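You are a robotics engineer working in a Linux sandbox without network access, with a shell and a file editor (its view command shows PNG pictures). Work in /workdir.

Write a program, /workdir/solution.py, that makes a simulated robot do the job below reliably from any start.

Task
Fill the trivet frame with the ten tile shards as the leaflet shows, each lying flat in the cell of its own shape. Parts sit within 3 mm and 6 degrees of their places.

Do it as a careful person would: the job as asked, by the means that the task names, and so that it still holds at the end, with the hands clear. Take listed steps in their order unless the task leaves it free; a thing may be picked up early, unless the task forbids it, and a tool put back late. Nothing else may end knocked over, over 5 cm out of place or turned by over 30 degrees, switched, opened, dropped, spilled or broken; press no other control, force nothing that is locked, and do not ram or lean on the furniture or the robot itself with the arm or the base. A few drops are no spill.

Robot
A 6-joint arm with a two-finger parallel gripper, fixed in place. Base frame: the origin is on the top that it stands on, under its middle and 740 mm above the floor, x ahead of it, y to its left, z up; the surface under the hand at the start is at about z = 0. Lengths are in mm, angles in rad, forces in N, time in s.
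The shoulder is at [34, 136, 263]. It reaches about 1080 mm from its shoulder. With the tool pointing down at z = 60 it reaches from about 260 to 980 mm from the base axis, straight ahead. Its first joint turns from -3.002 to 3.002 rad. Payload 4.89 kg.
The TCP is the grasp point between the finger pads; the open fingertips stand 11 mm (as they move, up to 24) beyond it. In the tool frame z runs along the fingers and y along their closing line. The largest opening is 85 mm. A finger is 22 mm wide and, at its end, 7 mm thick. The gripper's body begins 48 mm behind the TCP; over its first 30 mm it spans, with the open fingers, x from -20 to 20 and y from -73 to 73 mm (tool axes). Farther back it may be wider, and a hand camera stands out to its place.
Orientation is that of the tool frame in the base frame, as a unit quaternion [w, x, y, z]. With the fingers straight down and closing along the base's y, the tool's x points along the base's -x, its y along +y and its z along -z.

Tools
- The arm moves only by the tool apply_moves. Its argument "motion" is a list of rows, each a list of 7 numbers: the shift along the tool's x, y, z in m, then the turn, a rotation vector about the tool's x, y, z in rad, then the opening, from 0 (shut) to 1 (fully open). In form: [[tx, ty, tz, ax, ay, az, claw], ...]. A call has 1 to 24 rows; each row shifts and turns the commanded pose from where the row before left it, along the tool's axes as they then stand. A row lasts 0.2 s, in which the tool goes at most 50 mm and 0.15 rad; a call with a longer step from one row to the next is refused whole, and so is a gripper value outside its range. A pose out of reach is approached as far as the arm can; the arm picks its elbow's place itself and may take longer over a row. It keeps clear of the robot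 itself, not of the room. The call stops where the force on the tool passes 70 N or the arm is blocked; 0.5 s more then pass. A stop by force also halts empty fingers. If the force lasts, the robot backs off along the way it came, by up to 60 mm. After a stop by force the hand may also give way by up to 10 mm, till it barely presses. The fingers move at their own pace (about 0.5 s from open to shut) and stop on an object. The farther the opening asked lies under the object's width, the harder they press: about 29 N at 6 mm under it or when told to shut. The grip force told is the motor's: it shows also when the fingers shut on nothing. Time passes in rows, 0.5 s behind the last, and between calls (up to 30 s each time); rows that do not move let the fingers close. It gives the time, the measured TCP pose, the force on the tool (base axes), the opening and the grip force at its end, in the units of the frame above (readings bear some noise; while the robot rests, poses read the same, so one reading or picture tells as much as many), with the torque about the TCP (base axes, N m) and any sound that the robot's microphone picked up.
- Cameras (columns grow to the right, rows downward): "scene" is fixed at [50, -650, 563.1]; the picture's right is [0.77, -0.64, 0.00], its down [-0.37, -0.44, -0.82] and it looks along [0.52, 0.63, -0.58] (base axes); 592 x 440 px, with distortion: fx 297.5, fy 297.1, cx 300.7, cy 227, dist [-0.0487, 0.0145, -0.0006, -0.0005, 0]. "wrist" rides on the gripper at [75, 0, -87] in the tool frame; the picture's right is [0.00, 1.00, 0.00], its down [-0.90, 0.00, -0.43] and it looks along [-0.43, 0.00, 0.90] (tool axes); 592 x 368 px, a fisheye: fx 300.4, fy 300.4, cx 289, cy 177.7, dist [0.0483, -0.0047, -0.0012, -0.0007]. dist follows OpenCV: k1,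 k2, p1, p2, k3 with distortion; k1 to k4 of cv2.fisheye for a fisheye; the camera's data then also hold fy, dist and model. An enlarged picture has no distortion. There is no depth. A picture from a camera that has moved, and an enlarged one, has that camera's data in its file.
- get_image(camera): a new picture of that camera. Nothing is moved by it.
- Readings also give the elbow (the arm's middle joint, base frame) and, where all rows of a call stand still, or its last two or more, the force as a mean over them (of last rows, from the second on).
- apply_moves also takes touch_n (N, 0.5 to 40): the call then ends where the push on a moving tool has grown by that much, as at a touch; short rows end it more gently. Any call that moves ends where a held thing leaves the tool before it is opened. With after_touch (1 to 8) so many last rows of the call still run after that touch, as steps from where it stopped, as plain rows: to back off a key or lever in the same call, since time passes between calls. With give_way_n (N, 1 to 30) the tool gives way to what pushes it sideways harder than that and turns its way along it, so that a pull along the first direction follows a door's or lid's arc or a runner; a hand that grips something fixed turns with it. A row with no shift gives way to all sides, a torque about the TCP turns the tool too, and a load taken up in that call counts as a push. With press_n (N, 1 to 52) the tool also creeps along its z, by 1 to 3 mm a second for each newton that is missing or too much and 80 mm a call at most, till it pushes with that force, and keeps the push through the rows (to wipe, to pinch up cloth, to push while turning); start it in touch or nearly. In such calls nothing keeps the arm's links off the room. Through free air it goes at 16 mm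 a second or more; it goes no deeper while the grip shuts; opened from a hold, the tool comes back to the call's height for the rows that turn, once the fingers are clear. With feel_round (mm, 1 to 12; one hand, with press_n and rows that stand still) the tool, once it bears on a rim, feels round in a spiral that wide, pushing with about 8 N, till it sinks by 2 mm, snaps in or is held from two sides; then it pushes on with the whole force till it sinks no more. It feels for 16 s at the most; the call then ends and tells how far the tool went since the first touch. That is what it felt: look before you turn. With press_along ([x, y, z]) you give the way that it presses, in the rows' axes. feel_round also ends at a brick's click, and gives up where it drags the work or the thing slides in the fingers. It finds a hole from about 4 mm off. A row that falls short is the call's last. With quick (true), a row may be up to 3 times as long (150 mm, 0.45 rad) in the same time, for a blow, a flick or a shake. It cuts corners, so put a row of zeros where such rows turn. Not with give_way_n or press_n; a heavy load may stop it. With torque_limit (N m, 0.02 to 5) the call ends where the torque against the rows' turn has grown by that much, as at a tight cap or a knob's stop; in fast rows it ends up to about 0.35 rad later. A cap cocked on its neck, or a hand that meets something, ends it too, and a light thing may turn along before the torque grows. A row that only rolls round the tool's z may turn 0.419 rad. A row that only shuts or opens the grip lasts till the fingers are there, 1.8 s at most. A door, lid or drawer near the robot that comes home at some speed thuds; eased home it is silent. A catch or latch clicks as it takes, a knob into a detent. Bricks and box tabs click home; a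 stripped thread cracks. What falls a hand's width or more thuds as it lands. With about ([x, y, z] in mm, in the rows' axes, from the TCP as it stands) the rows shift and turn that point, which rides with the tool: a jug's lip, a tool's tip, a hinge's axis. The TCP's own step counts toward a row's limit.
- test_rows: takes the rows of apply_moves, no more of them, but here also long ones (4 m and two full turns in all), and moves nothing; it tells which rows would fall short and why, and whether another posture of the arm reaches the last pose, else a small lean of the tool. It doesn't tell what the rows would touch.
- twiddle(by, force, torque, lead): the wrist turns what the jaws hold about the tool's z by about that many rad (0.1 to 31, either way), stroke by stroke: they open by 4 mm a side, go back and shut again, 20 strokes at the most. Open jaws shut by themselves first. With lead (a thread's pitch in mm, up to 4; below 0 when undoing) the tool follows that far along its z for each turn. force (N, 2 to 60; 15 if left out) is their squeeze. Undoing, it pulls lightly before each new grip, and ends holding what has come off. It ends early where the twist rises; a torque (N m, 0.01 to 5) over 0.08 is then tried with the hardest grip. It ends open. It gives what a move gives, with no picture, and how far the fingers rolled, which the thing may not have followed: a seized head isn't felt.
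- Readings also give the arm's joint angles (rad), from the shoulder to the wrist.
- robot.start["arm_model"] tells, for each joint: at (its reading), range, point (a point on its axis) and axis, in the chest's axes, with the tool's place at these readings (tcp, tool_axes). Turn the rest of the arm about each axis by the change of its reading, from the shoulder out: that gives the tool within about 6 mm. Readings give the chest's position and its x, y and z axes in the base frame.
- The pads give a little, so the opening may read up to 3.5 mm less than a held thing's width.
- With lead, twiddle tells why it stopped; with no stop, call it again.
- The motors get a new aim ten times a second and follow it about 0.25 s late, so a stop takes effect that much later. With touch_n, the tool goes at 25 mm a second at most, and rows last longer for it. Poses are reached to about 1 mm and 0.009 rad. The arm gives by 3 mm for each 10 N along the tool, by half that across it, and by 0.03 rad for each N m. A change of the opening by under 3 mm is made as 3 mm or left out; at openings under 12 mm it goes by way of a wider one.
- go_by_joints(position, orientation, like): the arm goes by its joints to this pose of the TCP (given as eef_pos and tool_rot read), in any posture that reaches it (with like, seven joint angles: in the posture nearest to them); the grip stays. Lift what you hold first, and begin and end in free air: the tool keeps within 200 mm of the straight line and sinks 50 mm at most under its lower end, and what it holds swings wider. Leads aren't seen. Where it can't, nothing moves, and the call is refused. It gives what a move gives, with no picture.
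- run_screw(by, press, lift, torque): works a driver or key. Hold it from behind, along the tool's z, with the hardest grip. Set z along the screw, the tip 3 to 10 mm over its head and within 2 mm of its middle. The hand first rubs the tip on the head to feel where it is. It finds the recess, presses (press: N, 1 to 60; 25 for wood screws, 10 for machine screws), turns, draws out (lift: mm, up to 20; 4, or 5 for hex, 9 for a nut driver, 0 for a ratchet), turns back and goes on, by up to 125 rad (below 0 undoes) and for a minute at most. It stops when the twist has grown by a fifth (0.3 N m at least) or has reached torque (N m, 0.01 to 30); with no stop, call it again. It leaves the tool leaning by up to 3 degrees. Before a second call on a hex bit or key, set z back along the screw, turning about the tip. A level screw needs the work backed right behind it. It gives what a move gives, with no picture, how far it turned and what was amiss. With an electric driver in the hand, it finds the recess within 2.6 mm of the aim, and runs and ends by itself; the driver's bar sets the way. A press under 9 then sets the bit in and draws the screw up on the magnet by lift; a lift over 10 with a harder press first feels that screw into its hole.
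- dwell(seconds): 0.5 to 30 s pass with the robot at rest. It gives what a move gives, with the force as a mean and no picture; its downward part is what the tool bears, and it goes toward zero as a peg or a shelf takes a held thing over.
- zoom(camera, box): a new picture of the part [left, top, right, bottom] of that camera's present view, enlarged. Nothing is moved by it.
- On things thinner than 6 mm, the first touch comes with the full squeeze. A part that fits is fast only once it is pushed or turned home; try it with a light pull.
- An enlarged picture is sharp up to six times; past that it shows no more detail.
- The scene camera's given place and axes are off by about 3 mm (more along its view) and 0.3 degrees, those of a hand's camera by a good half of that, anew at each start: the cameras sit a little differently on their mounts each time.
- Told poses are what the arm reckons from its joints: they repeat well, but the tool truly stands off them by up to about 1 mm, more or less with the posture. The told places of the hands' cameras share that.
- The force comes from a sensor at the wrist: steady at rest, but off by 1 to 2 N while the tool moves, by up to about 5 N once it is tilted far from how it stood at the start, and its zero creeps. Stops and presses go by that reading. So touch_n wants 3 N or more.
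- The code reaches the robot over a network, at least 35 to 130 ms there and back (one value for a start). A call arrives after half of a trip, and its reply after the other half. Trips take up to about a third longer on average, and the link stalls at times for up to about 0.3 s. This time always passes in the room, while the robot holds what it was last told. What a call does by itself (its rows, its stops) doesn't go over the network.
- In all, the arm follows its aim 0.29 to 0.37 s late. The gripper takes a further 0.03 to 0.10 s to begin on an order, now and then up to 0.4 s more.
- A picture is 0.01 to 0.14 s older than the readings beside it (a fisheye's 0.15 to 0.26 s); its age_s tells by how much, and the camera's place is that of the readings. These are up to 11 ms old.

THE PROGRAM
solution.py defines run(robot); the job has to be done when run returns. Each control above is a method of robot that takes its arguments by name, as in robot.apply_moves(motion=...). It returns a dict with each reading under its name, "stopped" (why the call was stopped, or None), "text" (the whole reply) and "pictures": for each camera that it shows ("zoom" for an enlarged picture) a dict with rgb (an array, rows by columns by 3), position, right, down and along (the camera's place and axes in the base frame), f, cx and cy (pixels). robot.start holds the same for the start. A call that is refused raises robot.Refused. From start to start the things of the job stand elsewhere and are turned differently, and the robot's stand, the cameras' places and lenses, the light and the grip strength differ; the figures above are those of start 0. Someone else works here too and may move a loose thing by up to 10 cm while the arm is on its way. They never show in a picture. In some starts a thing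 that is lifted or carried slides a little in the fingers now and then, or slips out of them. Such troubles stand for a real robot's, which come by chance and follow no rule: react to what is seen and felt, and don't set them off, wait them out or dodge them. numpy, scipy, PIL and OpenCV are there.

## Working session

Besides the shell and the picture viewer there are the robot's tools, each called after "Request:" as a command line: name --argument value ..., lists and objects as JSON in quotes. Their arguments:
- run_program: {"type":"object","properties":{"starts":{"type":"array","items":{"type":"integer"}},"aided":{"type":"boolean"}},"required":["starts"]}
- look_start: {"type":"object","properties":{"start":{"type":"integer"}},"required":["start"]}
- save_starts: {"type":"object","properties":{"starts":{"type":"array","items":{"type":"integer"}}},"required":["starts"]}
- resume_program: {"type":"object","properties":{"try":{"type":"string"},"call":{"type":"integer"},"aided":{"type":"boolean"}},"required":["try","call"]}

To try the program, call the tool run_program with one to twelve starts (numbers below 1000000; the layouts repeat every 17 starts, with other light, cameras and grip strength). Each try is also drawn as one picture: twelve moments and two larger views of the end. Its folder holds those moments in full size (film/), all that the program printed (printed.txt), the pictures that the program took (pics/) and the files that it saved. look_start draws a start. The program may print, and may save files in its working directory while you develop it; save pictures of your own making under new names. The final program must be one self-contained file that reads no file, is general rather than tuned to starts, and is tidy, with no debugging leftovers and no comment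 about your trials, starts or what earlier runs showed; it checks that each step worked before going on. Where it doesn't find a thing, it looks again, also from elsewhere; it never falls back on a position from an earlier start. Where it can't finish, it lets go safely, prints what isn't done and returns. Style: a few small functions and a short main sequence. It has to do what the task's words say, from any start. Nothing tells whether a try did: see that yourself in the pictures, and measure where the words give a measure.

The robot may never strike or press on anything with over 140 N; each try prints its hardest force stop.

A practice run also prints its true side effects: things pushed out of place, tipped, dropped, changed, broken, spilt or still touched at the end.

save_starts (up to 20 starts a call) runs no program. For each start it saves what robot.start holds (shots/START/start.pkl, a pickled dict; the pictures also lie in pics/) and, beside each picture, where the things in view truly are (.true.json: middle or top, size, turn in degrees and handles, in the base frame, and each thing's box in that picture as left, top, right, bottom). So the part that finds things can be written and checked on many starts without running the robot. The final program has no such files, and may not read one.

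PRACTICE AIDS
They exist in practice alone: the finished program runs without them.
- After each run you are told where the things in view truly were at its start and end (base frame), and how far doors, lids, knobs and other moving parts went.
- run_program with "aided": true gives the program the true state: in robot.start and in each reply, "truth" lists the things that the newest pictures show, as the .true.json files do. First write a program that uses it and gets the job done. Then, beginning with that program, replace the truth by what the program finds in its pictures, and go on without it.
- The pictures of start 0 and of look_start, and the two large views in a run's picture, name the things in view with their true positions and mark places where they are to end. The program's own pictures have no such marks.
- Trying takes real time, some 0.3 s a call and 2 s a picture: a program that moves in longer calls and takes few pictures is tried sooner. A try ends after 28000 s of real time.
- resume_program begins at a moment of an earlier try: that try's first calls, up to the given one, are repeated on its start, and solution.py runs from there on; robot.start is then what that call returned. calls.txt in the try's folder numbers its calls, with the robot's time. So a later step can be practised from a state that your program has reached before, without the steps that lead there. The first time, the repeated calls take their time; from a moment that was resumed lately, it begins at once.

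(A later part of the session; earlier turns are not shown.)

```bash
cd /workdir && cat build.sh && wc -l src/*.py dev/*.py && cat src/a_parts.py
```

```text
#!/bin/bash
cd /workdir; cat src/*.py > solution.py
for f in "$@"; do cat dev/$f.py >> solution.py; done
python3 -m py_compile solution.py && wc -l solution.py
   207 src/a_parts.py
   310 src/b_vision.py
   199 src/c_arm.py
   263 src/d_bench.py
   257 src/e_task.py
    49 dev/base0.py
    51 dev/colours.py
    60 dev/debug.py
     5 dev/ed.py
    26 dev/faults.py
    74 dev/measure.py
    50 dev/measure2.py
    42 dev/measure3.py
    12 dev/ov.py
     9 dev/rect.py
    12 dev/sheet.py
    10 dev/show.py
  1279 dev/sol_011.py
    39 dev/t1.py
    30 dev/t2.py
    18 dev/t3.py
    16 dev/t4.py
     7 dev/t5.py
    13 dev/t6.py
     9 dev/t7.py
    15 dev/t8.py
    17 dev/t9.py
    56 dev/test1.py
    33 dev/tones.py
    17 dev/tplot.py
  3185 total
"""Fill the trivet frame with its ten tile shards, in the order of the leaflet.

The hand camera finds the frame, the leaflet (an obstacle) and the shards, and is calibrated on
the frame. A shard is pinched by its top few millimetres, so that the fingers stay above its
neighbours, measured in the fingers, lowered into its cell by touch and checked from above.
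Lengths are in mm, angles in rad, and poses are 4 x 4 matrices in the base frame.
"""
import itertools
from collections import namedtuple
from contextlib import contextmanager, suppress
from functools import partial

import cv2
import numpy as np
from numpy.linalg import inv, norm
from scipy.ndimage import gaussian_filter1d
from scipy.spatial import cKDTree
from scipy.spatial.transform import Rotation

# ---------------------------------------------------------------- the parts

# Outline of each shard at its place, in the frame's axes and in the leaflet's order.
OUTLINES = {
    "green": [(15.4, 45.5), (1.9, 0.8), (79.6, 14.1), (79.6, 32.0)],
    "white": [(22.6, 69.6), (16.4, 49.3), (79.6, 36.1), (79.6, 69.6)],
    "purple": [(-33.3, 69.6), (-26.0, 35.3), (5.6, 27.3), (18.4, 69.6)],
    "red": [(-79.6, 69.6), (-79.6, 49.2), (-30.3, 36.5), (-37.4, 69.6)],
    "black": [(0.6, -3.4), (-6.2, -26.2), (79.6, -32.2), (79.6, 10.0)],
    "yellow": [(-37.0, 34.1), (-43.2, -31.3), (-9.8, -24.6), (4.6, 23.3)],
    "grey": [(-79.6, 45.1), (-79.6, -38.7), (-47.3, -32.3), (-40.9, 35.1)],
    "pink": [(50.5, -34.2), (27.5, -69.6), (79.6, -69.6), (79.6, -36.2)],
    "orange": [(-7.3, -30.1), (-19.2, -69.6), (22.8, -69.6), (46.0, -33.9)],
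    "blue": [(-79.6, -42.8), (-79.6, -69.6), (-23.4, -69.6), (-11.2, -28.9)],
}
THICK = 17.0              # of a shard
GAP = 2.0                 # from a shard's edge to the ridge of the brass rib beside it
FLOOR, RIM = 16.0, 22.0   # heights of the cells' floor and of the rim and ribs
FRAME_HALF = np.array([96.0, 86.0])
CHAMFER, UNDERCUT = 0.6, 1.5   # round the top edges, and round a shard's foot
SHEET_FOOT, SHEET_TOP = np.array([-96.0, 0.0]), np.array([52.0, 265.0])   # leaflet, (y, z)
SHEET_HALF, STAND_BACK = 210.0, 97.0
PLATE = ([-122, 148], [-215, 130], [63, 100])   # under the robot, with a pole on it
POLE = (-90, -179)

# Darkness of the leaflet's print in squares of 20 mm, row by row from its top.
PRINT = """
132222122122222000000 100001221112232222221 000001110101011112111
014432101552100332110 033334202246411456430 043334102222201334630
055545013322202332210 011233000112101112210 212131301100002222221
111100006763225887562 023321116567535778772 034344127679825558992
045554148876615667882 023333012346406777662 111122111111112333332
""".split()

# Colours against the table's as (lightness, red - green, yellow - blue). The glaze mirrors its
# surroundings, so each colour ranges along a line through these points.
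TONES = {
    "green": [(-0.50, -0.42, -0.06), (-0.68, -0.56, -0.16), (-0.22, -0.34, -0.23)],
    "white": [(0.50, -0.10, -0.22), (0.22, -0.07, -0.16)],
    "purple": [(-0.35, 0.29, -0.44), (-0.50, 0.26, -0.57), (-0.05, 0.08, -0.40)],
    "red": [(-0.85, 0.78, 0.57), (-0.20, 0.38, 0.03), (-0.65, 0.36, -0.02)],
    "black": [(-0.42, -0.14, -0.33), (-1.35, -0.06, -0.20), (-0.62, 0.09, 0.04)],
    "yellow": [(-0.16, 0.10, 0.80), (0.12, 0.02, 0.25)],
    "grey": [(-0.20, -0.09, -0.22), (0.10, -0.09, -0.22), (-0.05, -0.05, -0.14)],
    "pink": [(-0.15, 0.22, 0.00), (0.20, 0.09, -0.07)],
    "orange": [(-0.42, 0.49, 0.67), (-0.02, 0.26, 0.16)],
    "blue": [(-0.58, -0.52, -0.86), (-0.12, -0.28, -0.52)],
    "frame": [(-0.85, 0.30, 0.12), (-0.62, 0.27, 0.20), (-0.35, 0.17, 0.00)],
    "table": [(-0.55, 0.03, 0.05), (0.10, 0.00, 0.00)],
}
TONE_AXES = np.array([[1 / 3, 1 / 3, 1 / 3], [1, -1, 0], [0.5, 0.5, -1]], np.float32)
TONE_SPREAD = np.array([0.11, 0.05, 0.065], np.float32)

UP = np.array([0.0, 0.0, 1.0])


def pose(xyz=(0, 0, 0), turn=(0, 0, 0)):
    """Pose, or stack of poses, from a place and a rotation vector."""
    xyz, turn = np.broadcast_arrays(np.array(xyz, float), np.array(turn, float))
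    T = np.zeros(xyz.shape[:-1] + (4, 4))
    T[..., :3, :3] = Rotation.from_rotvec(turn.copy()).as_matrix()
    T[..., :3, 3], T[..., 3, 3] = xyz, 1
    return T


def place(T, points):
    """Points carried by a pose, or by each of a stack of poses."""
    return np.asarray(points, float) @ T[..., :3, :3].swapaxes(-1, -2) + T[..., None, :3, 3]


def nudged(T, step):
    """T shifted by step[:3] and turned about its own origin by step[3:], in base axes."""
    step = np.asarray(step, float)
    moved = pose(turn=step[..., 3:]) @ T
    moved[..., :3, 3] = T[..., :3, 3] + step[..., :3]
    return moved


def raised(T, height):
    return nudged(T, [0, 0, height, 0, 0, 0])


def turn_of(T):
    return Rotation.from_matrix(T[..., :3, :3]).as_rotvec()


def change(start, end):
    """The step by which nudged takes one pose to another."""
    return np.r_[(end - start)[:3, 3], turn_of(end @ inv(start))]


def tilt_of(T):
    return np.arccos(np.clip(T[2, 2], -1, 1))


def unit(v):
    return v / (norm(v, axis=-1, keepdims=True) + 1e-12)


def grid(*axes):
    return np.stack(np.meshgrid(*axes, indexing="ij"), -1).reshape(-1, len(axes)).astype(float)


def centroid(outline):
    m = cv2.moments(np.float32(outline))
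    return np.array([m["m10"], m["m01"]]) / m["m00"]


class Slab:
    """A four-sided slab with chamfered edges, about its middle."""

    def __init__(self, name, outline, height, undercut):
        self.name = name
        base = np.c_[outline - centroid(outline), [-height / 2] * 4]
        foot, shoulder = base + UP * undercut, base + UP * (height - CHAMFER)
        self.radius = norm(foot[:, :2], axis=1).max()
        sides = unit(np.cross(np.roll(foot, -1, 0) - foot, UP))
        mitres = sides + np.roll(sides, 1, 0)
        top = base + UP * height - 2 * CHAMFER * mitres / (mitres ** 2).sum(1, keepdims=True)
        self.corners = np.r_[base + UP * height, base]
        self.normals = np.r_[sides, unit(sides + UP), [UP, -UP]]
        self.offsets = (np.r_[base, shoulder, top] @ self.normals.T).max(0)
        self.inner = np.r_[top, (top + np.roll(top, 1, 0)) / 2, top / 2] * [0.8, 0.8, 1]
        self.marks = np.zeros((0, 8))
        for i, j in zip(range(4), (1, 2, 3, 0)):
            self.mark(top[i], top[j], 4 + i, 8)
            self.mark(shoulder[i], shoulder[j], i, 4 + i)
            self.mark(foot[i], foot[j], i, 9)
            self.mark(foot[j], shoulder[j], i, j)

    def mark(self, a, b, *faces):
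        """Add sample points on an edge, with its direction and the two faces that meet at it."""
        count = int(np.sqrt(norm((b - a) * [1, 1, 0.15]) * 120 / self.radius))
        marks = [[*a + (b - a) * (k + 0.5) / count, *unit(b - a), *faces] for k in range(count)]
        self.marks = np.r_[self.marks, marks]

    def distance(self, T, points):
        """How far points lie outside the slab at pose T; never more than they truly do."""
        return ((points - T[:3, 3]) @ T[:3, :3] @ self.normals.T - self.offsets).max(-1)

    def laid(self, T):
        """The pose in which the slab lies on the table, on the face that is lowest at pose T."""
        face = np.argmin(self.normals @ T[2, :3])
        down = T[:3, :3] @ self.normals[face]
        level = pose(turn=unit(np.cross(UP, down)) * np.arccos(min(-down[2], 1))) @ T
        level[:3, 3] = *T[:2, 3], self.offsets[face]
        return level


def frame_slab(ribs):
    """The frame as a slab whose colour shows on the rim, with or without its ribs as lines."""
    signs = np.array([(-1, -1), (1, -1), (1, 1), (-1, 1)])
    frame = Slab("frame", signs * FRAME_HALF, RIM, CHAMFER)
    rim = np.c_[signs * (FRAME_HALF - 7), [RIM / 2] * 4]
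    frame.inner = np.concatenate([rim + (np.roll(rim, 1, 0) - rim) * t for t in np.arange(0, 1, 0.2)])
    for outline in OUTLINES.values() if ribs else ():
        cell = np.c_[outline, [RIM / 2 - 1] * 4]
        for a, b in zip(cell, np.roll(cell, -1, 0)):
            out = GAP * unit(np.cross(b - a, UP))
            frame.mark(a + out, b + out, 8, 8)
    return frame


FRAME, RIBBED = frame_slab(ribs=False), frame_slab(ribs=True)
SHARDS = {name: Slab(name, outline, THICK, UNDERCUT) for name, outline in OUTLINES.items()}
SEATS = {name: pose([*centroid(outline), FLOOR + THICK / 2 - RIM / 2]) for name, outline in OUTLINES.items()}


def sheet_points(across_up):
    """Points of the leaflet's sheet in the leaflet's axes."""
    across, up = np.array(across_up, float).T
    return np.c_[across, SHEET_FOOT + up[:, None] * unit(SHEET_TOP - SHEET_FOOT)]


def fingertip(opening):
    """How far the fingertips stand beyond the TCP at this opening."""
    return np.interp(opening, [0, 20, 30, 38, 47, 60, 73, 85], [24, 24.1, 23.7, 23, 21.9, 19.3, 15.7, 11.1])


def hand_hulls(opening):
    """Convex point sets, in the tool's axes, that cover the gripper as its camera sees it."""
    y, z = opening / 2, fingertip(opening)
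    finger = np.r_[grid([-12, 12], [y - 1, y + 8], [z + 0.5]), grid([-12, 12], [y - 1, y + 17], [z - 39])]
    links = np.r_[grid([-20, 20], [y + 7, y + 28], [z - 36]), grid([-20, 20], [4, 76], [-60]),
                  grid([-20, 20], [y + 50], [z - 60])]
    palm = np.r_[grid([-30, 14], [-32, 32], [-48]), grid([-30, 40], [-40, 40], [-80])]
    return [finger, finger * [1, -1, 1], links, links * [1, -1, 1], palm]
```

```bash
cd /workdir && cat src/b_vision.py
```

```text
# ---------------------------------------------------------------- seeing

Fit = namedtuple("Fit", "pose score support")     # support: the share of the outline that shows

# Spreads of a fit: shifts along and turns about x, y and z.
LYING = np.array([3, 3, 0.3, 0.004, 0.004, 0.08])
SEATED = np.array([1, 1, 0.3, 0.004, 0.004, 0.025])
HELD = np.array([1.2, 1.2, 0.5, 0.02, 0.02, 0.03])
UNMOVED = np.array([0.5, 0.5, 0.4, 0.001, 0.001, 0.003])
LOOSE = np.array([4, 4, 4, 0.12, 0.12, 0.12])


def blurred(image, sigma):
    return cv2.GaussianBlur(image, (0, 0), sigma)


def tone_of(rgb):
    return np.log(rgb.astype(np.float32) + 12) @ TONE_AXES.T


def odds_of(tone, line):
    """How likely each of these tones is for a thing whose colour ranges along a line."""
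    tone, line, misses = tone / TONE_SPREAD, np.float32(line) / TONE_SPREAD, []
    for a, b in zip(line, line[1:]):
        along = np.clip((tone - a) @ (b - a) / ((b - a) @ (b - a)), 0, 1)
        misses.append(((tone - a - along[..., None] * (b - a)) ** 2).sum(-1))
    return (1 + np.min(misses, axis=0) / 6) ** -4


def camera_pose(picture):
    T = np.eye(4)
    T[:3] = np.array([picture[key] for key in ("right", "down", "along", "position")]).T
    return pose(T[:3, 3], turn_of(T))


class View:
    """An undistorted picture of the hand camera, with a mask of what is not hidden in it."""

    def __init__(self, picture, tool, opening, mount_error, table_tone, aim):
        self.rgb = picture["rgb"].astype(np.float32)
        self.f, self.centre = picture["f"], np.array([picture["cx"], picture["cy"]])
        self.tool, self.told = tool, camera_pose(picture)
        self.camera = self.corrected(mount_error)
        self.scale = self.f / place(inv(self.camera), [aim])[0, 2]     # pixels per mm at the aim
        self.free = np.zeros(self.rgb.shape[:2], np.uint8)
        self.free[3:-3, 3:-3] = 1
        for hull in hand_hulls(opening):
            self.hide(place(tool, hull))
        self.hide(grid(*PLATE))
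        self.table_tone = self.commonest_tone() if table_tone is None else table_tone
        self.cache = {}

    def corrected(self, mount_error):
        """The camera's pose, given its shift and turn on the mount in the tool's axes."""
        return nudged(self.told, (mount_error.reshape(2, 3) @ self.tool[:3, :3].T).ravel())

    def project(self, points, camera=None):
        camera = self.camera if camera is None else camera
        local = (points - camera[:3, 3]) @ camera[:3, :3]
        return local[..., :2] / np.maximum(local[..., 2:], 1.0) * self.f + self.centre

    def hide(self, points):
        """Mask the convex hull of these points."""
        points = np.concatenate([points * t + points[:, None] * (1 - t) for t in (0.15, 0.3, 0.5)], 1)
        points = points[(points - self.camera[:3, 3]) @ self.camera[:3, 2] > 5]
        if len(points) < 3:
            return
        hull = cv2.convexHull(np.int32(np.clip(self.project(points), -20000, 20000)))
        cv2.fillConvexPoly(self.free, hull, 0)
        cv2.polylines(self.free, [hull], True, 0, 5)

    def read(self, image, pixels):
        """Values of an image of this view at the pixels nearest to these."""
        rows, columns = image.shape[:2]
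        return image[np.clip(pixels[..., 1] + 0.5, 0, rows - 1).astype(int),
                     np.clip(pixels[..., 0] + 0.5, 0, columns - 1).astype(int)]

    def commonest_tone(self):
        """The table's colour: that of most of what is smooth and not dark."""
        tone = tone_of(blurred(self.rgb, 1.5))
        light = tone[..., 0]
        smooth = (blurred(abs(light - blurred(light, 4)), 4) < 0.02) & (self.free > 0)
        return np.median(tone[smooth & (light > np.percentile(light[smooth], 75) - 0.4)], axis=0)

    def likeness(self, name):
        """For each pixel, from 0 to 1, how much its colour is that of the named part.

        The name "odd" stands for what looks neither like the lit table nor like any shard.
        """
        def plain(tone):
            return np.exp(-0.5 * ((tone / [0.25, 0.08, 0.1]) ** 2).sum(-1))

        if "likeness" not in self.cache:
            tone = tone_of(cv2.pyrDown(self.rgb)) - self.table_tone
            weight = plain(tone) * self.free[::2, ::2]
            sums = cv2.resize(np.dstack([tone * weight[..., None], weight]), None, fx=0.125, fy=0.125,
                              interpolation=cv2.INTER_AREA)
            sums = cv2.resize(blurred(sums, 3.5 * self.scale), weight.shape[::-1])
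            tone = np.float32(tone - sums[..., :3] / (sums[..., 3:] + 0.03))
            odds = {key: odds_of(tone, line) for key, line in TONES.items()}
            odds["odd"] = (odds["table"] + odds["frame"] + 0.02) * np.float32(1 - plain(1.5 * tone))
            total = sum(odds[key] for key in TONES) + 0.02
            self.cache["likeness"] = {key: value / total for key, value in odds.items()}
        if name not in self.cache:
            self.cache[name] = cv2.pyrUp(self.cache["likeness"][name], dstsize=self.free.shape[::-1])
        return self.cache[name]

    def edge_tensor(self, blur):
        """Products of the colour gradients at this blur (mm), scaled to about 1 on a clear edge."""
        if blur not in self.cache:
            sigma = max(1.0, blur * self.scale)
            level = blurred(np.log(self.rgb + 12), sigma) * sigma * 2.5
            dy, dx = np.gradient(level, axis=(0, 1))
            tensor = np.dstack([(dx * dx).sum(-1), (dx * dy).sum(-1), (dy * dy).sum(-1)])
            reach = np.ones((int(3 * sigma) | 1,) * 2, np.uint8)
            peak = cv2.dilate(np.sqrt(tensor[..., 0] + tensor[..., 2]), reach)
            self.cache[blur] = tensor / (peak[..., None] + 0.08) ** 2
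        return self.cache[blur]


def marks_in(view, slab, poses):
    """The slab's edge samples at each pose: their pixels, their outward normals and their weights.

    The weight is 1 on the silhouette, less between two faces that show, and 0 on hidden edges.
    """
    eye = place(inv(poses), view.camera[None, :3, 3])[:, 0]
    facing = (eye @ slab.normals.T - slab.offsets) / norm(eye, axis=1, keepdims=True)
    facing = np.sort(facing[:, slab.marks[:, 6:].astype(int)])
    weight = np.where(facing[..., 0] > 0, np.minimum(2 * facing[..., 0], 0.4), facing[..., 1] > 0)
    pixels = view.project(place(poses, slab.marks[:, :3]))
    along = unit(view.project(place(poses, slab.marks[:, :3] + slab.marks[:, 3:6])) - pixels)
    normal = along[..., ::-1] * [-1, 1]
    outward = ((pixels - view.project(poses[:, None, :3, 3])) * normal).sum(-1, keepdims=True)
    return pixels, normal * np.sign(outward), weight


def match(view, slab, poses, blur):
    """How well the slab, at each of these poses, explains the edges and colours in the view."""
    def colour(at):
        return np.where(view.read(view.free, at), view.read(view.likeness(slab.name), at), 0.3)

    pixels, normal, weight = marks_in(view, slab, poses)
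    c, s = normal[..., 0], normal[..., 1]
    xx, xy, yy = np.moveaxis(view.read(view.edge_tensor(blur), pixels), -1, 0)
    across = abs(xx * c * c + 2 * xy * c * s + yy * s * s)
    edge = np.maximum(np.sqrt(across) - np.sqrt(abs(xx + yy - across)), 0)
    edge = np.where(view.read(view.free, pixels), edge, 0.3)
    spill = np.average(colour(pixels + normal * 3 * view.scale), 1, (weight == 1) + 1e-6)
    fill = colour(view.project(place(poses, slab.inner))).mean(1)
    return np.average(edge, 1, weight + 1e-6) + 0.4 * (fill - spill)


def climb(score, T, spread, rounds=6, count=200):
    """Cross-entropy search for the best-scoring pose within about spread of T."""
    random = np.random.default_rng(0)
    mean, shape, best = np.zeros(6), np.eye(6), np.zeros(6)
    for _ in range(rounds):
        steps = np.r_[[best], random.multivariate_normal(mean, shape, count)]
        scores = score(nudged(T, steps * spread)) - 0.005 * (steps ** 2).sum(1)
        elite = steps[np.argsort(-scores)[:count // 10]]
        best, mean, shape = elite[0], elite.mean(0), 0.7 * np.cov(elite.T) + 0.3 * shape
    return nudged(T, best * spread)


ACROSS = np.linspace(-8, 8, 321)      # where, in mm across an edge, colour steps are sampled


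def profiles(view, slab, state, x):
    """Colour steps across the slab's edges, and how the edges move across with each unknown in x.

    state(x) gives the slab's pose and the camera's. Also returns the samples' weights.
    """
    T, view.camera = state(x)
    pixels, normal, weight = (values[0] for values in marks_in(view, slab, T[None]))
    moves = [view.project(place(moved, slab.marks[:, :3]), camera) - pixels
             for moved, camera in map(state, x + 1e-3 * np.eye(len(x)))]
    slopes = (np.array(moves) * normal).sum(-1).T / 1e-3 / view.scale
    along = normal[:, None, ::-1] * [1, -1]
    at = pixels[:, None] + ACROSS[:, None] * view.scale * normal[:, None]
    level = blurred(np.log(view.rgb + 12), 0.8)
    step = np.mean([side * cv2.remap(level, np.float32(at + side * 0.6 * normal[:, None] + k * along), None,
                                     cv2.INTER_CUBIC) for side in (-1, 1) for k in range(-4, 5, 2)], axis=0)
    step = 2 * norm(step, axis=-1)
    step = step / (step + 0.5 * step.max(1, keepdims=True) + 0.04)
    colour = view.read(view.likeness(slab.name), at)
    step[:, 25:-25] += 0.2 * (weight[:, None] == 1) * (colour[:, :-50] - colour[:, 50:])
    free = view.read(view.free, at) > 0
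    used = (weight > 0) & free[:, abs(ACROSS) < 1].all(1)
    return (step * free)[used], slopes[used], weight[used]


def align(steps, slopes, weight, x):
    """The unknowns near x, and not far from zero, that put the most edge samples on colour steps."""
    random = np.random.default_rng(0)
    share, rows = weight / max(weight.sum(), 30), np.arange(len(steps))
    crowd = np.zeros((1, len(x)))
    for size in np.geomspace(2.0, 0.03, 18):
        shape = inv(slopes.T * share @ slopes * len(x) / size ** 2 + np.eye(len(x)) / min(size, 1))
        crowd = np.r_[crowd, np.resize(crowd, (600, len(x))) + random.multivariate_normal(0 * x, shape, 600)]
        table = gaussian_filter1d(steps, 0.4 * size / 0.05)
        at = np.clip(np.round((crowd @ slopes.T - ACROSS[0]) / 0.05), 0, len(ACROSS) - 1).astype(int)
        scores = table[rows, at] @ share - ((x + crowd) ** 2).sum(1) / 200
        order = np.argsort(-scores)[:50]
        crowd, hits = crowd[order], steps[rows, at[order[0]]]
    outline = weight == 1
    return x + crowd[0], scores.max(), (hits[outline] > 0.25).sum() / max(outline.sum(), 12)


def aligned(views, slab, state, x):
    """Align the slab in several views at once; state(view, x) gives its pose and that view's camera."""
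    found = [profiles(view, slab, partial(state, view), x) for view in views]
    return align(*map(np.concatenate, zip(*found)), x)


def fit(views, slab, guess, spread):
    """The slab's best pose within about spread of a guess."""
    def state(view, x):
        return nudged(guess, x * spread), view.camera

    def score(poses):
        return np.mean([match(view, slab, poses, 1.2) for view in views], axis=0)

    starts = np.zeros(6), change(guess, climb(score, guess, spread)) / spread
    x = max((aligned(views, slab, state, x) for x in starts), key=lambda found: found[1])[0]
    x, *quality = aligned(views, slab, state, x)
    return Fit(nudged(guess, x * spread), *quality)


def is_sure(found):
    return found.support > 0.75 and found.score > 0.4


def likelier(expected, loose, margin):
    """Of two fits the expected one, unless the pictures prefer the other by a margin."""
    return expected if expected.score > loose.score - margin else loose


def calibrate(views, rough):
    """The camera's error on its mount, and the frame's pose, that agree best with views from all round."""
    mount_spread = np.array([1.5, 1.5, 1.5, 0.005, 0.005, 0.005])
    frame_spread = np.array([4, 4, 0.2, 0.001, 0.001, 0.02])
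    frame = FRAME.laid(fit(views[:1], FRAME, rough, LOOSE * [1, 1, 0.3, 0.03, 0.03, 0.7]).pose)

    def state(view, x):
        return nudged(frame, x[6:] * frame_spread), view.corrected(x[:6] * mount_spread)

    x = np.zeros(12)
    for _ in range(4):
        x, *quality = aligned(views, FRAME, state, x)
    return x[:6] * mount_spread, Fit(state(views[0], x)[0], *quality)


def spots(views, slab, around, reach, height):
    """Places within reach of a point where the slab's colour shows in its size, best first."""
    cell, size = 4.0, slab.radius
    axis = np.arange(-reach - 1.5 * size, reach + 1.5 * size, cell)
    points = grid(axis + around[0], axis + around[1], [height])
    total, count = 0.0, 0.0
    for view in views:
        pixels = view.project(points)
        free = view.read(view.free, pixels)
        colour = view.read(view.likeness(slab.name) + 0.25 * view.likeness("odd"), pixels)
        total, count = total + colour * free, count + free
    colour = np.float32(total / np.maximum(count, 1)).reshape(len(axis), -1)
    half = np.arange(-int(1.5 * size / cell), int(1.5 * size / cell) + 1)
    r = np.hypot(half, half[:, None]) * cell / size
    body = (r > 0.57) & (r < 0.88) if slab.name == "frame" else r < 0.5
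    beside = (r < 0.45) | (r > 1.05) & (r < 1.3) if slab.name == "frame" else (r > 1.1) & (r < 1.5)
    score = cv2.filter2D(colour, -1, body / body.sum() - beside / beside.sum())
    peaks = ((score == cv2.dilate(score, np.ones((15, 15)))) & (score > 0.08)).ravel()
    peaks &= norm(points[:, :2] - around[:2], axis=1) < reach
    return points[peaks][np.argsort(-score.ravel()[peaks])]


def best_turn(view, slab, rest, reach):
    """The best match among all turns about the vertical, and shifts within reach, of a pose."""
    shifts = np.linspace(-reach, reach, 7)
    poses = nudged(rest, grid(shifts, shifts, [0], [0], [0], np.radians(np.arange(0, 360, 6))))
    scores = match(view, slab, poses, reach / 5)
    best = poses[np.argmax(scores)]
    spread = np.array([reach / 4, reach / 4, 0, 0, 0, 0.05])
    return climb(lambda near: match(view, slab, near, 0.8), best, spread, 4, 150)


def find_leaflet(views, around):
    """Pose of the leaflet that faces a point, from the light and dark of its print, or None."""
    dark = np.float32([list(row) for row in PRINT])
    dark = (dark - blurred(dark, 2.5)).ravel()
    points = sheet_points(grid(np.arange(290, 0, -20), np.arange(-200, 201, 20))[:, ::-1])
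    lights = [tone_of(view.rgb)[..., 0] for view in views]
    shades = [blurred(light, 60 * view.scale) - blurred(light, 9 * view.scale)
              for view, light in zip(views, lights)]

    def score(poses, every=1):
        at, printed, sums = place(poses, points[::every]), dark[::every], np.zeros((3, len(poses)))
        for view, shade in zip(views, shades):
            pixels = view.project(at)
            free, seen = view.read(view.free, pixels), view.read(shade, pixels)
            sums += [(free * product).mean(1) for product in (seen * printed, seen ** 2, printed ** 2)]
        return sums[0] / np.sqrt((sums[1] + 0.04) * (sums[2] + 1.0))

    steps = grid(np.arange(-300, 301, 20), np.arange(180, 620, 20), [0])
    poses = np.concatenate([pose([*around[:2], 0], UP * yaw) @ pose(steps)
                            for yaw in np.radians(np.arange(0, 360, 8))])
    scores = np.concatenate([score(part, 4) for part in np.array_split(poses, 20)])
    found = np.array([climb(score, poses[i], np.array([10, 10, 0, 0, 0, 0.07]), 5, 120)
                      for i in np.argsort(-scores)[:12]])
    scores = score(found)
    return found[np.argmax(scores)] if scores.max() > 0.58 else None
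```

```bash
cd /workdir && cat src/c_arm.py src/d_bench.py
```

```text
# ---------------------------------------------------------------- moving

DOWN = np.diag([-1.0, 1.0, -1.0, 1.0])      # the tool pointing down and closing along y
SHOULDER = np.array([60.0, 0.0, 263.0])     # on the first joint's axis
SIDE, UPPER_ARM, FOREARM, WRIST, HAND = 134.0, 425.0, 392.0, 100.0, 242.0
FULL = 85.0                                 # the widest opening

# Balls that cover the hand, in the tool's axes: x, y, z and radius.
HAND_BALLS = np.array([(0, 35, -5, 20), (0, -35, -5, 20), (0, 52, -45, 28), (0, -52, -45, 28),
                       (0, 0, -85, 45), (80, 20, -100, 24), (80, -20, -100, 24),
                       (0, 0, -140, 45), (0, 0, -190, 48), (0, 0, -250, 62)], float)


def upright(xyz, yaw):
    return pose(xyz, np.multiply.outer(yaw, UP)) @ DOWN


def heading_of(point):
    return np.arctan2(point[1] - SHOULDER[1], point[0] - SHOULDER[0])


def posture(tools):
    """For a stack of tool poses: balls that cover the arm, the wrist's roll and the reach to spare."""
    x, z = tools[:, :3, 0], tools[:, :3, 2]
    wrist = tools[:, :3, 3] - HAND * z - SHOULDER
    radius = norm(wrist[:, :2], axis=1).clip(SIDE)
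    swing = np.arctan2(wrist[:, 1], wrist[:, 0]) - np.arcsin(SIDE / radius)
    left = np.c_[-np.sin(swing), np.cos(swing), 0 * swing]
    link = unit(np.cross(left, z))
    roll = np.arctan2((np.cross(link, x) * z).sum(1), (link * x).sum(1))
    bend = wrist + WRIST * link - SIDE * left
    span = norm(bend, axis=1, keepdims=True)
    along = (UPPER_ARM ** 2 - FOREARM ** 2 + span ** 2) / (2 * span)
    elbow = unit(bend) * along + np.cross(unit(bend), left) * np.sqrt((UPPER_ARM ** 2 - along ** 2).clip(0))
    balls = [(bend + SIDE * left, 62), (bend + 0.5 * SIDE * left, 50), (bend, 62), (elbow, 72)]
    balls += [(elbow * t + bend * (1 - t), 48) for t in np.arange(1, 8) / 8]
    balls += [(elbow * t + SIDE * left, 66) for t in np.arange(3, 9) / 8]
    middles = np.stack([middle for middle, _ in balls], 1) + SHOULDER
    middles = np.concatenate([place(tools, HAND_BALLS[:, :3]), middles], 1)
    radii = np.r_[HAND_BALLS[:, 3], [size for _, size in balls]]
    spare = np.min([span[:, 0] - 172, 806 - span[:, 0], 100 * (2.88 - abs(roll))], axis=0)
    return middles, radii, roll, spare


def polar(T):
    """A tool pose as heading, radius, height, twist and lean, in which moves keep the joints in range."""
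    heading = heading_of(T[:3, 3])
    turned = pose(turn=-heading * UP) @ T
    lean = unit(np.cross(turned[:3, 2], UP)) * tilt_of(T @ DOWN)
    twist = turn_of(pose(turn=-lean) @ turned @ DOWN)[2]
    twist += 2 * np.pi * np.round((-posture(T[None])[2][0] - twist) / (2 * np.pi))
    return np.r_[heading, norm((T[:3, 3] - SHOULDER)[:2]), T[2, 3], twist, lean[:2]]


def sweep(a, b):
    """Tool poses, a row apart, on the way round the robot from polar pose a to b."""
    span = b - a
    length = np.hypot(span[0] * max(a[1], b[1]), norm(span[1:3]))
    turn = np.hypot(span[0] + span[3], norm(span[4:])) + abs(span[0]) * max(norm(a[4:]), norm(b[4:]))
    count = int(max(length / 46, turn / 0.14)) + 1
    heading, radius, height, twist, *lean = np.linspace(a, b, count + 1)[1:].T
    xyz = np.c_[radius * np.cos(heading), radius * np.sin(heading), height] + SHOULDER * [1, 1, 0]
    return pose(xyz, heading[:, None] * UP) @ pose(turn=np.c_[(*lean, 0 * twist)]) @ upright([0, 0, 0], twist)


def line(start, end, step=40.0):
    """Tool poses, a row apart, on the straight way from one pose to another."""
    whole = change(start, end)
    count = int(max(norm(whole[:3]) / step, norm(whole[3:]) / 0.12)) + 1
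    return nudged(start, np.outer(np.arange(1, count + 1) / count, whole))


def rows_for(start, poses, opening):
    steps = inv(np.r_[[start], poses[:-1]]) @ poses
    claw = np.clip(opening / FULL, 0, 1)
    return np.c_[steps[:, :3, 3] / 1000, turn_of(steps), [claw] * len(steps)].tolist()


def leaflet_hull(leaflet):
    """Corners of the wedge that the leaflet and its stand fill."""
    return place(leaflet, [(x, y, z) for x in (-SHEET_HALF, SHEET_HALF)
                           for y, z in (SHEET_FOOT, SHEET_TOP, (STAND_BACK, 0))])


def obstacle_points(leaflet):
    """Points all over the robot's stand and, once it is found, the leaflet."""
    (x0, x1), (y0, y1), heights = PLATE
    points = [grid(np.linspace(x0, x1, 20), np.linspace(y0, y1, 24), heights),
              grid(POLE[0] + np.array([-18, 18]), POLE[1] + np.array([-18, 18]), np.arange(100, 900, 20))]
    if leaflet is not None:
        foot, top, back, *far = leaflet_hull(leaflet)
        section = np.r_[np.linspace(foot, top, 25), np.linspace(top, back, 25)]
        points += [section + (far[0] - foot) * t for t in np.linspace(0, 1, 30)]
    return cKDTree(np.concatenate(points))


class Trouble(Exception):
    """A step did not work out."""


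class Arm:
    """The robot's readings, and its moves past the obstacles that are known."""

    def __init__(self, robot):
        self.robot, self.obstacles = robot, obstacle_points(None)
        self.asked, self.load = FULL, 0.0         # the opening asked for, and the radius of what is held
        self.note(robot.start, None)

    def note(self, reply, aim):
        """Take the readings. Rows go on from the commanded pose, which the arm reaches only roughly."""
        w, *xyz = reply["tool_rot"]
        self.tool = pose(reply["eef_pos"], Rotation.from_quat([*xyz, w]).as_rotvec())
        self.opening, stopped = reply["opening"], (reply.get("stopped") or "").split(";")[0]
        if stopped or aim is None or (abs(change(aim, self.tool)) > [3, 3, 3, 0.03, 0.03, 0.03]).any():
            aim = self.tool
        self.aim = nudged(aim, 0.25 * change(aim, self.tool))
        return stopped

    def room(self, tools):
        """For each tool pose, how far the arm stays from obstacles and from the ends of its reach."""
        middles, radii, _, spare = posture(tools)
        gaps = self.obstacles.query(middles, distance_upper_bound=150)[0] - radii
        load = self.obstacles.query(place(tools, [25 * UP])[:, 0])[0] - self.load
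        return np.min([gaps.min(1) - 8, load, spare], axis=0).clip(None, 60)

    def reaches(self, poses):
        """Whether the robot itself finds each of these poses, one after the other, within reach."""
        poses = np.array(poses)[np.unique(np.linspace(0, len(poses) - 1, 24).round().astype(int))]
        try:
            return not self.robot.test_rows(motion=rows_for(self.aim, poses, self.asked)).get("would fall short")
        except self.robot.Refused:
            return False

    def follow(self, poses, **guard):
        """Run through these poses and come to rest; tells why the robot stopped early, if it did."""
        poses = np.r_[poses, poses[-1:]]
        rows = rows_for(self.aim, poses, self.asked)
        for first in range(0, len(rows), 24):
            reply = self.robot.apply_moves(motion=rows[first:first + 24], **guard)
            stopped = self.note(reply, poses[:first + 24][-1])
            if stopped:
                return stopped
        return None

    def move(self, poses):
        stopped = self.follow(poses)
        if stopped or norm((self.tool - poses[-1])[:3, 3]) > 8:
            raise Trouble(stopped or "the arm fell short")

    def shift(self, target, step=40.0):
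        self.move(line(self.aim, target, step))

    def rise(self, height):
        self.shift(raised(self.aim, height), 20.0)

    def feel(self, target, step=2.0):
        """Creep to the target; tells whether something stopped the hand on the way."""
        return self.follow(line(self.aim, target, step), touch_n=4.0) is not None

    def is_holding(self):
        return self.opening > self.asked + 2.5

    def grip(self, opening):
        self.asked = opening
        self.note(self.robot.apply_moves(motion=rows_for(self.aim, self.aim[None], opening)), self.aim)

    def routes(self, target):
        """Ways to the target that keep clear of obstacles, the lowest and most direct first."""
        a, b = polar(self.aim), polar(target)
        wanted = min(15.0, *self.room(np.array([self.aim, target]))) - 2
        for lift, steep, swerve, share in itertools.product(
                (0, 60, 140, 240, 340), (1, 0), (0, -70, 70, -150, 150, -250), (0.5, 0.1, 0.9)):
            level = min(a[2], b[2]) + lift
            ends = [np.r_[end[:2], max(end[2], level * steep), end[3:]] for end in (a, b)]
            via = (a + b) / 2
            via[1:] = via[1] + swerve, max(via[2], level), *(a + (b - a) * share)[3:]
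            stops = [a, ends[0], via, ends[1], b]
            poses = np.concatenate([sweep(p, q) for p, q in zip(stops, stops[1:]) if (p != q).any()]
                                   or [target[None]])
            if self.room(poses).min() >= wanted:
                yield poses

    def route(self, target, beyond=()):
        """The best way to the target from which the poses beyond can be reached too, or None."""
        for poses in itertools.islice(self.routes(target), 0, 12, 3):
            if self.reaches([*poses, *beyond]):
                return poses
        return None

    def first_route(self, targets):
        """The way to the first of these poses to which there is one, or None."""
        return next((way for way in map(self.route, targets) if way is not None), None)

    def travel(self, *choices):
        way = self.first_route(choices)
        if way is None:
            raise Trouble("there is no free way")
        self.move(way)

# ---------------------------------------------------------------- finding things

TWISTS = (2.1, 0.5, -1.05, -2.6)     # four turns of the hand, against its heading, that look all round
STATIONS = [(500, -330, 0), (200, -520, 0), (600, 100, 0), (400, 420, 0)]


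def rests(shard, on_frame):
    """Poses, over the origin, in which the shard may have come to lie; the likeliest first."""
    heights = np.array([0, 11, RIM, FLOOR + THICK] if on_frame else [0, 9]) + THICK / 2
    lying = [pose([0, 0, height]) for height in heights]
    flipped = [T @ pose(turn=[np.pi, 0, 0]) for T in lying[::2]]
    on_edge = [pose(UP * shard.offsets[i], np.cross(UP, shard.normals[i]) * np.pi / 2) for i in range(4)]
    return lying + flipped + on_edge


class Bench:
    """What is known of the things on the table, and the looking that keeps it up to date."""

    def __init__(self, robot):
        self.robot, self.arm = robot, Arm(robot)
        self.lens = robot.start["pictures"]["wrist"]
        self.mount = inv(self.arm.tool) @ camera_pose(self.lens)
        self.mount_error, self.table_tone = np.zeros(6), None
        self.frame, self.leaflet, self.shards = None, None, {}
        self.held, self.stale = None, True     # the shard in the fingers with its pose there; survey due
        self.table = np.zeros((0, 2))      # places where things have stood, so on the table
        self.misses = {name: [] for name in SHARDS}     # places where a close look did not find it

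    def seat(self, name):
        return self.frame @ SEATS[name]

    def is_seated(self, name):
        if name not in self.shards or self.frame is None:
            return False
        off = change(self.seat(name), self.shards[name])
        return norm(off[:2]) < 2.6 and abs(off[2]) < 1.8 and norm(off[3:5]) < 0.035 and abs(off[5]) < 0.085

    def is_lying(self, name):
        """Whether the shard rests flat on the table, on whichever face."""
        return np.allclose(SHARDS[name].laid(self.shards[name]), self.shards[name], atol=0.001)

    def things(self, without):
        return [(FRAME, self.frame)] + [(SHARDS[name], T) for name, T in self.shards.items() if name != without]

    def gap(self, points, without):
        """How far points stay from the table, the frame and the shards but one."""
        return np.min([points[..., 2], *(slab.distance(T, points) for slab, T in self.things(without))], axis=0)

    def look(self, aim, radius):
        """An enlarged picture of what lies within a radius of a point."""
        ring = place(pose(aim, np.outer(np.arange(16) * np.pi / 8, UP)), [(radius, 0, 0)])[:, 0]
        local = place(inv(self.arm.tool @ self.mount), ring)
        angle = np.arctan2(norm(local[:, :2], axis=1), local[:, 2])[:, None]
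        pixels = unit(local[:, :2]) * angle * (1 + self.lens["dist"][0] * angle ** 2) * self.lens["f"]
        pixels, size = pixels + [self.lens["cx"], self.lens["cy"]], np.array(self.lens["rgb"].shape[1::-1])
        corner = pixels.min(0).clip(0, size - 60)
        box = np.r_[corner, pixels.max(0).clip(corner + 60, size)].astype(int).tolist()
        picture = self.robot.zoom(camera="wrist", box=box)["pictures"]["zoom"]
        view = View(picture, self.arm.tool, self.arm.opening, self.mount_error, self.table_tone, aim)
        if self.leaflet is not None:
            view.hide(leaflet_hull(self.leaflet))
        return view

    def overlook(self, point):
        """Yield wide views straight down from high above a point."""
        arm, heading = self.arm, heading_of(point)
        radius = np.clip(norm((point - SHOULDER)[:2]), 420, 620)
        station = [SHOULDER[0] + radius * np.cos(heading), radius * np.sin(heading), 480]
        if self.leaflet is None and arm.tool[2, 3] < 400:
            arm.rise(420 - arm.tool[2, 3])
        for twist in sorted(TWISTS, reverse=bool(polar(arm.tool)[3] > 0)):
            arm.travel(upright(station, heading + twist) @ pose(turn=[0, 0.44, 0]))
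            yield self.look((arm.tool @ self.mount)[:3, 3] * [1, 1, 0], 500)

    def circle(self, slab, T, heights):
        """Views of the slab from these heights over it, on as many of four sides as the hand can get to."""
        views, arm, top = [], self.arm, T[:3, 3] + UP * 10
        for twist in sorted(TWISTS, reverse=bool(polar(arm.tool)[3] > 0)):
            for height in sorted(heights, key=lambda height: abs(top[2] + height - arm.tool[2, 3])):
                tools = upright(top + UP * height, heading_of(top) + twist + np.array([0, 0.3, -0.3]))
                way = arm.first_route(tools[arm.room(tools) > 0])
                if way is not None:
                    arm.move(way)
                    views.append(self.look(top, slab.radius + 15))
        return views

    def frame_in(self, view):
        """The frame's rough pose in a wide view, or None. Its ribs and shards tell which way round it is."""
        def score(T):
            shards = [match(view, SHARDS[name], (T @ SEATS[name])[None], 0.8)[0] for name in seated]
            return match(view, RIBBED, T[None], 0.8)[0] + sum(shards) / 10

        seated = [name for name in SHARDS if self.is_seated(name)]
        found = [best_turn(view, RIBBED, pose([*spot[:2], RIM / 2]), 12)
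                 for spot in spots([view], FRAME, view.camera[:3, 3], 500, RIM)[:3]]
        best = max([T @ pose(turn=UP * turn) for T in found for turn in (0, np.pi)], key=score, default=None)
        return best if best is not None and score(best) > 0.45 else None

    def find_frame(self):
        """Seek the frame from above, where it last was and then elsewhere."""
        last = [] if self.frame is None else [self.frame[:3, 3]]
        for station in last + STATIONS:
            for view in self.overlook(np.array(station)):
                rough = self.frame_in(view)
                if rough is not None:
                    return rough
        raise Trouble("the frame is not to be seen")

    def measure_frame(self, rough):
        """Calibrate the camera on the frame and take the frame's pose; seated shards go with it."""
        views = self.circle(FRAME, rough, (170, 85))
        if len(views) < 2:
            raise Trouble("the frame is out of reach")
        mount_error, found = calibrate(views, rough)
        if found.support < 0.7:
            raise Trouble("the frame is not where it was seen")
        seated = [name for name in SHARDS if self.is_seated(name)]
        self.mount_error, self.frame = mount_error, found.pose
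        self.shards.update({name: self.seat(name) for name in seated})
        return views

    def survey(self):
        """Find the frame, the leaflet and the loose shards afresh."""
        self.arm.grip(FULL)
        self.leaflet, known = None, self.leaflet
        try:
            rough = self.find_frame()
            views = list(self.overlook(rough[:3, 3]))
            self.table_tone = np.median([view.commonest_tone() for view in views], axis=0)
            found = find_leaflet(views, rough[:3, 3])
            known = known if found is None else found
        finally:
            self.leaflet, self.arm.obstacles = known, obstacle_points(known)
        self.measure_frame(rough)
        for view in views:
            view.camera, view.table_tone, view.cache = view.corrected(self.mount_error), self.table_tone, {}
            view.hide(place(self.frame, FRAME.corners))
            if known is not None:
                view.hide(leaflet_hull(known))
        for name in SHARDS:
            if not self.is_seated(name):
                self.spot(name, views, 0.4)
        self.stale = False
        places = [T[:2, 3] for T in self.shards.values()]
        self.table = np.r_[self.table, place(self.frame, FRAME.corners)[:, :2], np.reshape(places, (-1, 2))]

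    def spot(self, name, views, least):
        """Note where the shard most likely lies in the wide views, or that it is not in them."""
        self.shards.pop(name, None)
        shard, best = SHARDS[name], least
        places = [spot for spot in spots(views, shard, self.frame[:3, 3], 700, 12)
                  if all(norm((spot - miss)[:2]) > 40 for miss in self.misses[name][-2:])]
        for spot in places[:3]:
            ring = spot + grid([-1, 1], [-1, 1], [0]) * shard.radius * 0.7
            seeing = [view for view in views if view.read(view.free, view.project(ring)).all()]
            for view in seeing[:2]:
                T = best_turn(view, shard, pose([*spot[:2], THICK / 2]), 9)
                score = np.mean([match(other, shard, T[None], 0.8) for other in seeing])
                if score > best:
                    self.shards[name], best = T, score

    def seek(self, name):
        """Look for a missing shard from above, from one station after another."""
        for station in self.frame[:3, 3], *STATIONS:
            self.spot(name, list(self.overlook(np.array(station))), 0.3)
            if name in self.shards:
                self.hover_over(self.shards[name][:3, 3])
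                return self.sight(name)
        self.misses[name].clear()
        raise Trouble("it is not to be seen")

    def hover_over(self, point):
        """Bring the open hand over a point, leaning it where that is needed to reach."""
        arm, heading = self.arm, heading_of(point)
        across = np.array([-np.sin(heading), np.cos(heading), 0])
        twists = sorted(np.arange(-3, 3, 0.5), key=lambda twist: abs(twist - polar(arm.tool)[3]))
        tools = np.array([pose(point + 20 * UP, across * lean) @ upright(80 * UP, heading + twist)
                          for lean in (0, 0.3, -0.3, 0.6, -0.6) for twist in twists])
        arm.asked = FULL
        arm.travel(*tools[arm.room(tools) > 5][::2][:12])

    def locate(self, views, name, guess):
        """The shard's fit near a guess: in its cell or on the table, unless the views show otherwise."""
        shard, eye = SHARDS[name], views[0].camera[:3, 3]
        loose = fit(views, shard, guess, LOOSE)
        off = change(self.seat(name), loose.pose)
        if norm(off[:2]) < 10 and norm(off[3:]) < 0.3:
            return likelier(fit(views, shard, self.seat(name), SEATED), loose, 0.05)
        rest, ray = shard.laid(loose.pose), loose.pose[:3, 3] - eye
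        rest[:3, 3] = eye + ray * (rest[2, 3] - eye[2]) / ray[2]
        lying = fit(views, shard, rest, LYING)
        return likelier(lying._replace(pose=shard.laid(lying.pose)), loose, 0.07)

    def search(self, view, name, around, reach):
        """The shard's best fit where its colour shows near a point, however it lies."""
        shard, best = SHARDS[name], Fit(None, 0.0, 0.0)
        for spot in spots([view], shard, around, reach, max(around[2], 12))[:2]:
            ray = spot - view.camera[:3, 3]
            for rest in rests(shard, FRAME.distance(self.frame, spot * [1, 1, 0] + UP) < shard.radius):
                middle = spot + ray * (rest[2, 3] + 4 - spot[2]) / ray[2]
                guess = best_turn(view, shard, pose([*middle[:2], 0]) @ rest, 12)
                best = max(best, self.locate([view], name, guess), key=lambda found: found.score)
                if best.score > 0.5 and best.support > 0.9:
                    return best
        return best

    def sight(self, name):
        """Measure the shard from where the hand is; if it has gone, seek it round about.

        One view cannot tell a tilt from a shift, so a shard that seems tilted is seen from all round.
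        """
        shard, guess = SHARDS[name], self.shards.pop(name)
        view = self.look(guess[:3, 3], shard.radius + 25)
        found = self.locate([view], name, guess)
        if not is_sure(found):
            found = self.search(view, name, guess[:3, 3], 30)
        if not is_sure(found):
            self.hover_over(guess[:3, 3] * [1, 1, 0] + 120 * UP)
            rough = self.search(self.look(guess[:3, 3], 190), name, guess[:3, 3], 160).pose
            if rough is not None:
                self.hover_over(rough[:3, 3])
                view = self.look(rough[:3, 3], shard.radius + 35)
                found = self.search(view, name, rough[:3, 3], 35)
        if not is_sure(found):
            self.misses[name].append(guess[:3, 3])
            raise Trouble("it is not where it was last seen")
        self.shards[name] = found.pose
        if not self.is_seated(name) and not self.is_lying(name):
            self.shards[name] = self.locate([view, *self.circle(shard, found.pose, [80])], name, found.pose).pose

    def measure_hold(self, name, hold):
        """The shard's pose in the tool's axes, as the camera sees it between the fingers."""
        shard, guess = SHARDS[name], self.arm.tool @ hold
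        if not self.arm.is_holding():
            raise Trouble("the fingers are empty")
        views = [self.look(guess[:3, 3], shard.radius + 15)]
        found = likelier(fit(views, shard, guess, HELD), fit(views, shard, guess, LOOSE), 0.07)
        if not is_sure(found):
            found = fit(views, shard, fit(views, shard, guess, 2.5 * LOOSE).pose, HELD)
        if not is_sure(found):
            raise Trouble("it cannot be made out in the fingers")
        return inv(self.arm.tool) @ found.pose

    def check_frame(self, name, hold):
        """The frame's pose as it shows now, past the shard in the fingers."""
        view = self.look(self.frame[:3, 3], FRAME.radius + 10)
        view.hide(place(self.arm.tool @ hold, SHARDS[name].corners * 1.05))
        found = fit([view], FRAME, self.frame, UNMOVED)
        if found.support < 0.6 or norm(change(self.frame, found.pose)[:2]) > 2:
            self.stale = True
            raise Trouble("the frame has moved")
        return found.pose

    def inspect(self):
        """Look at the whole frame from all round; gives the shards that are not seen seated in it."""
        views = self.measure_frame(self.frame)
        for name in SHARDS:
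            if self.is_seated(name):
                found = self.locate(views, name, self.shards.pop(name))
                if is_sure(found):
                    self.shards[name] = found.pose
        return [name for name in SHARDS if not self.is_seated(name)]
```

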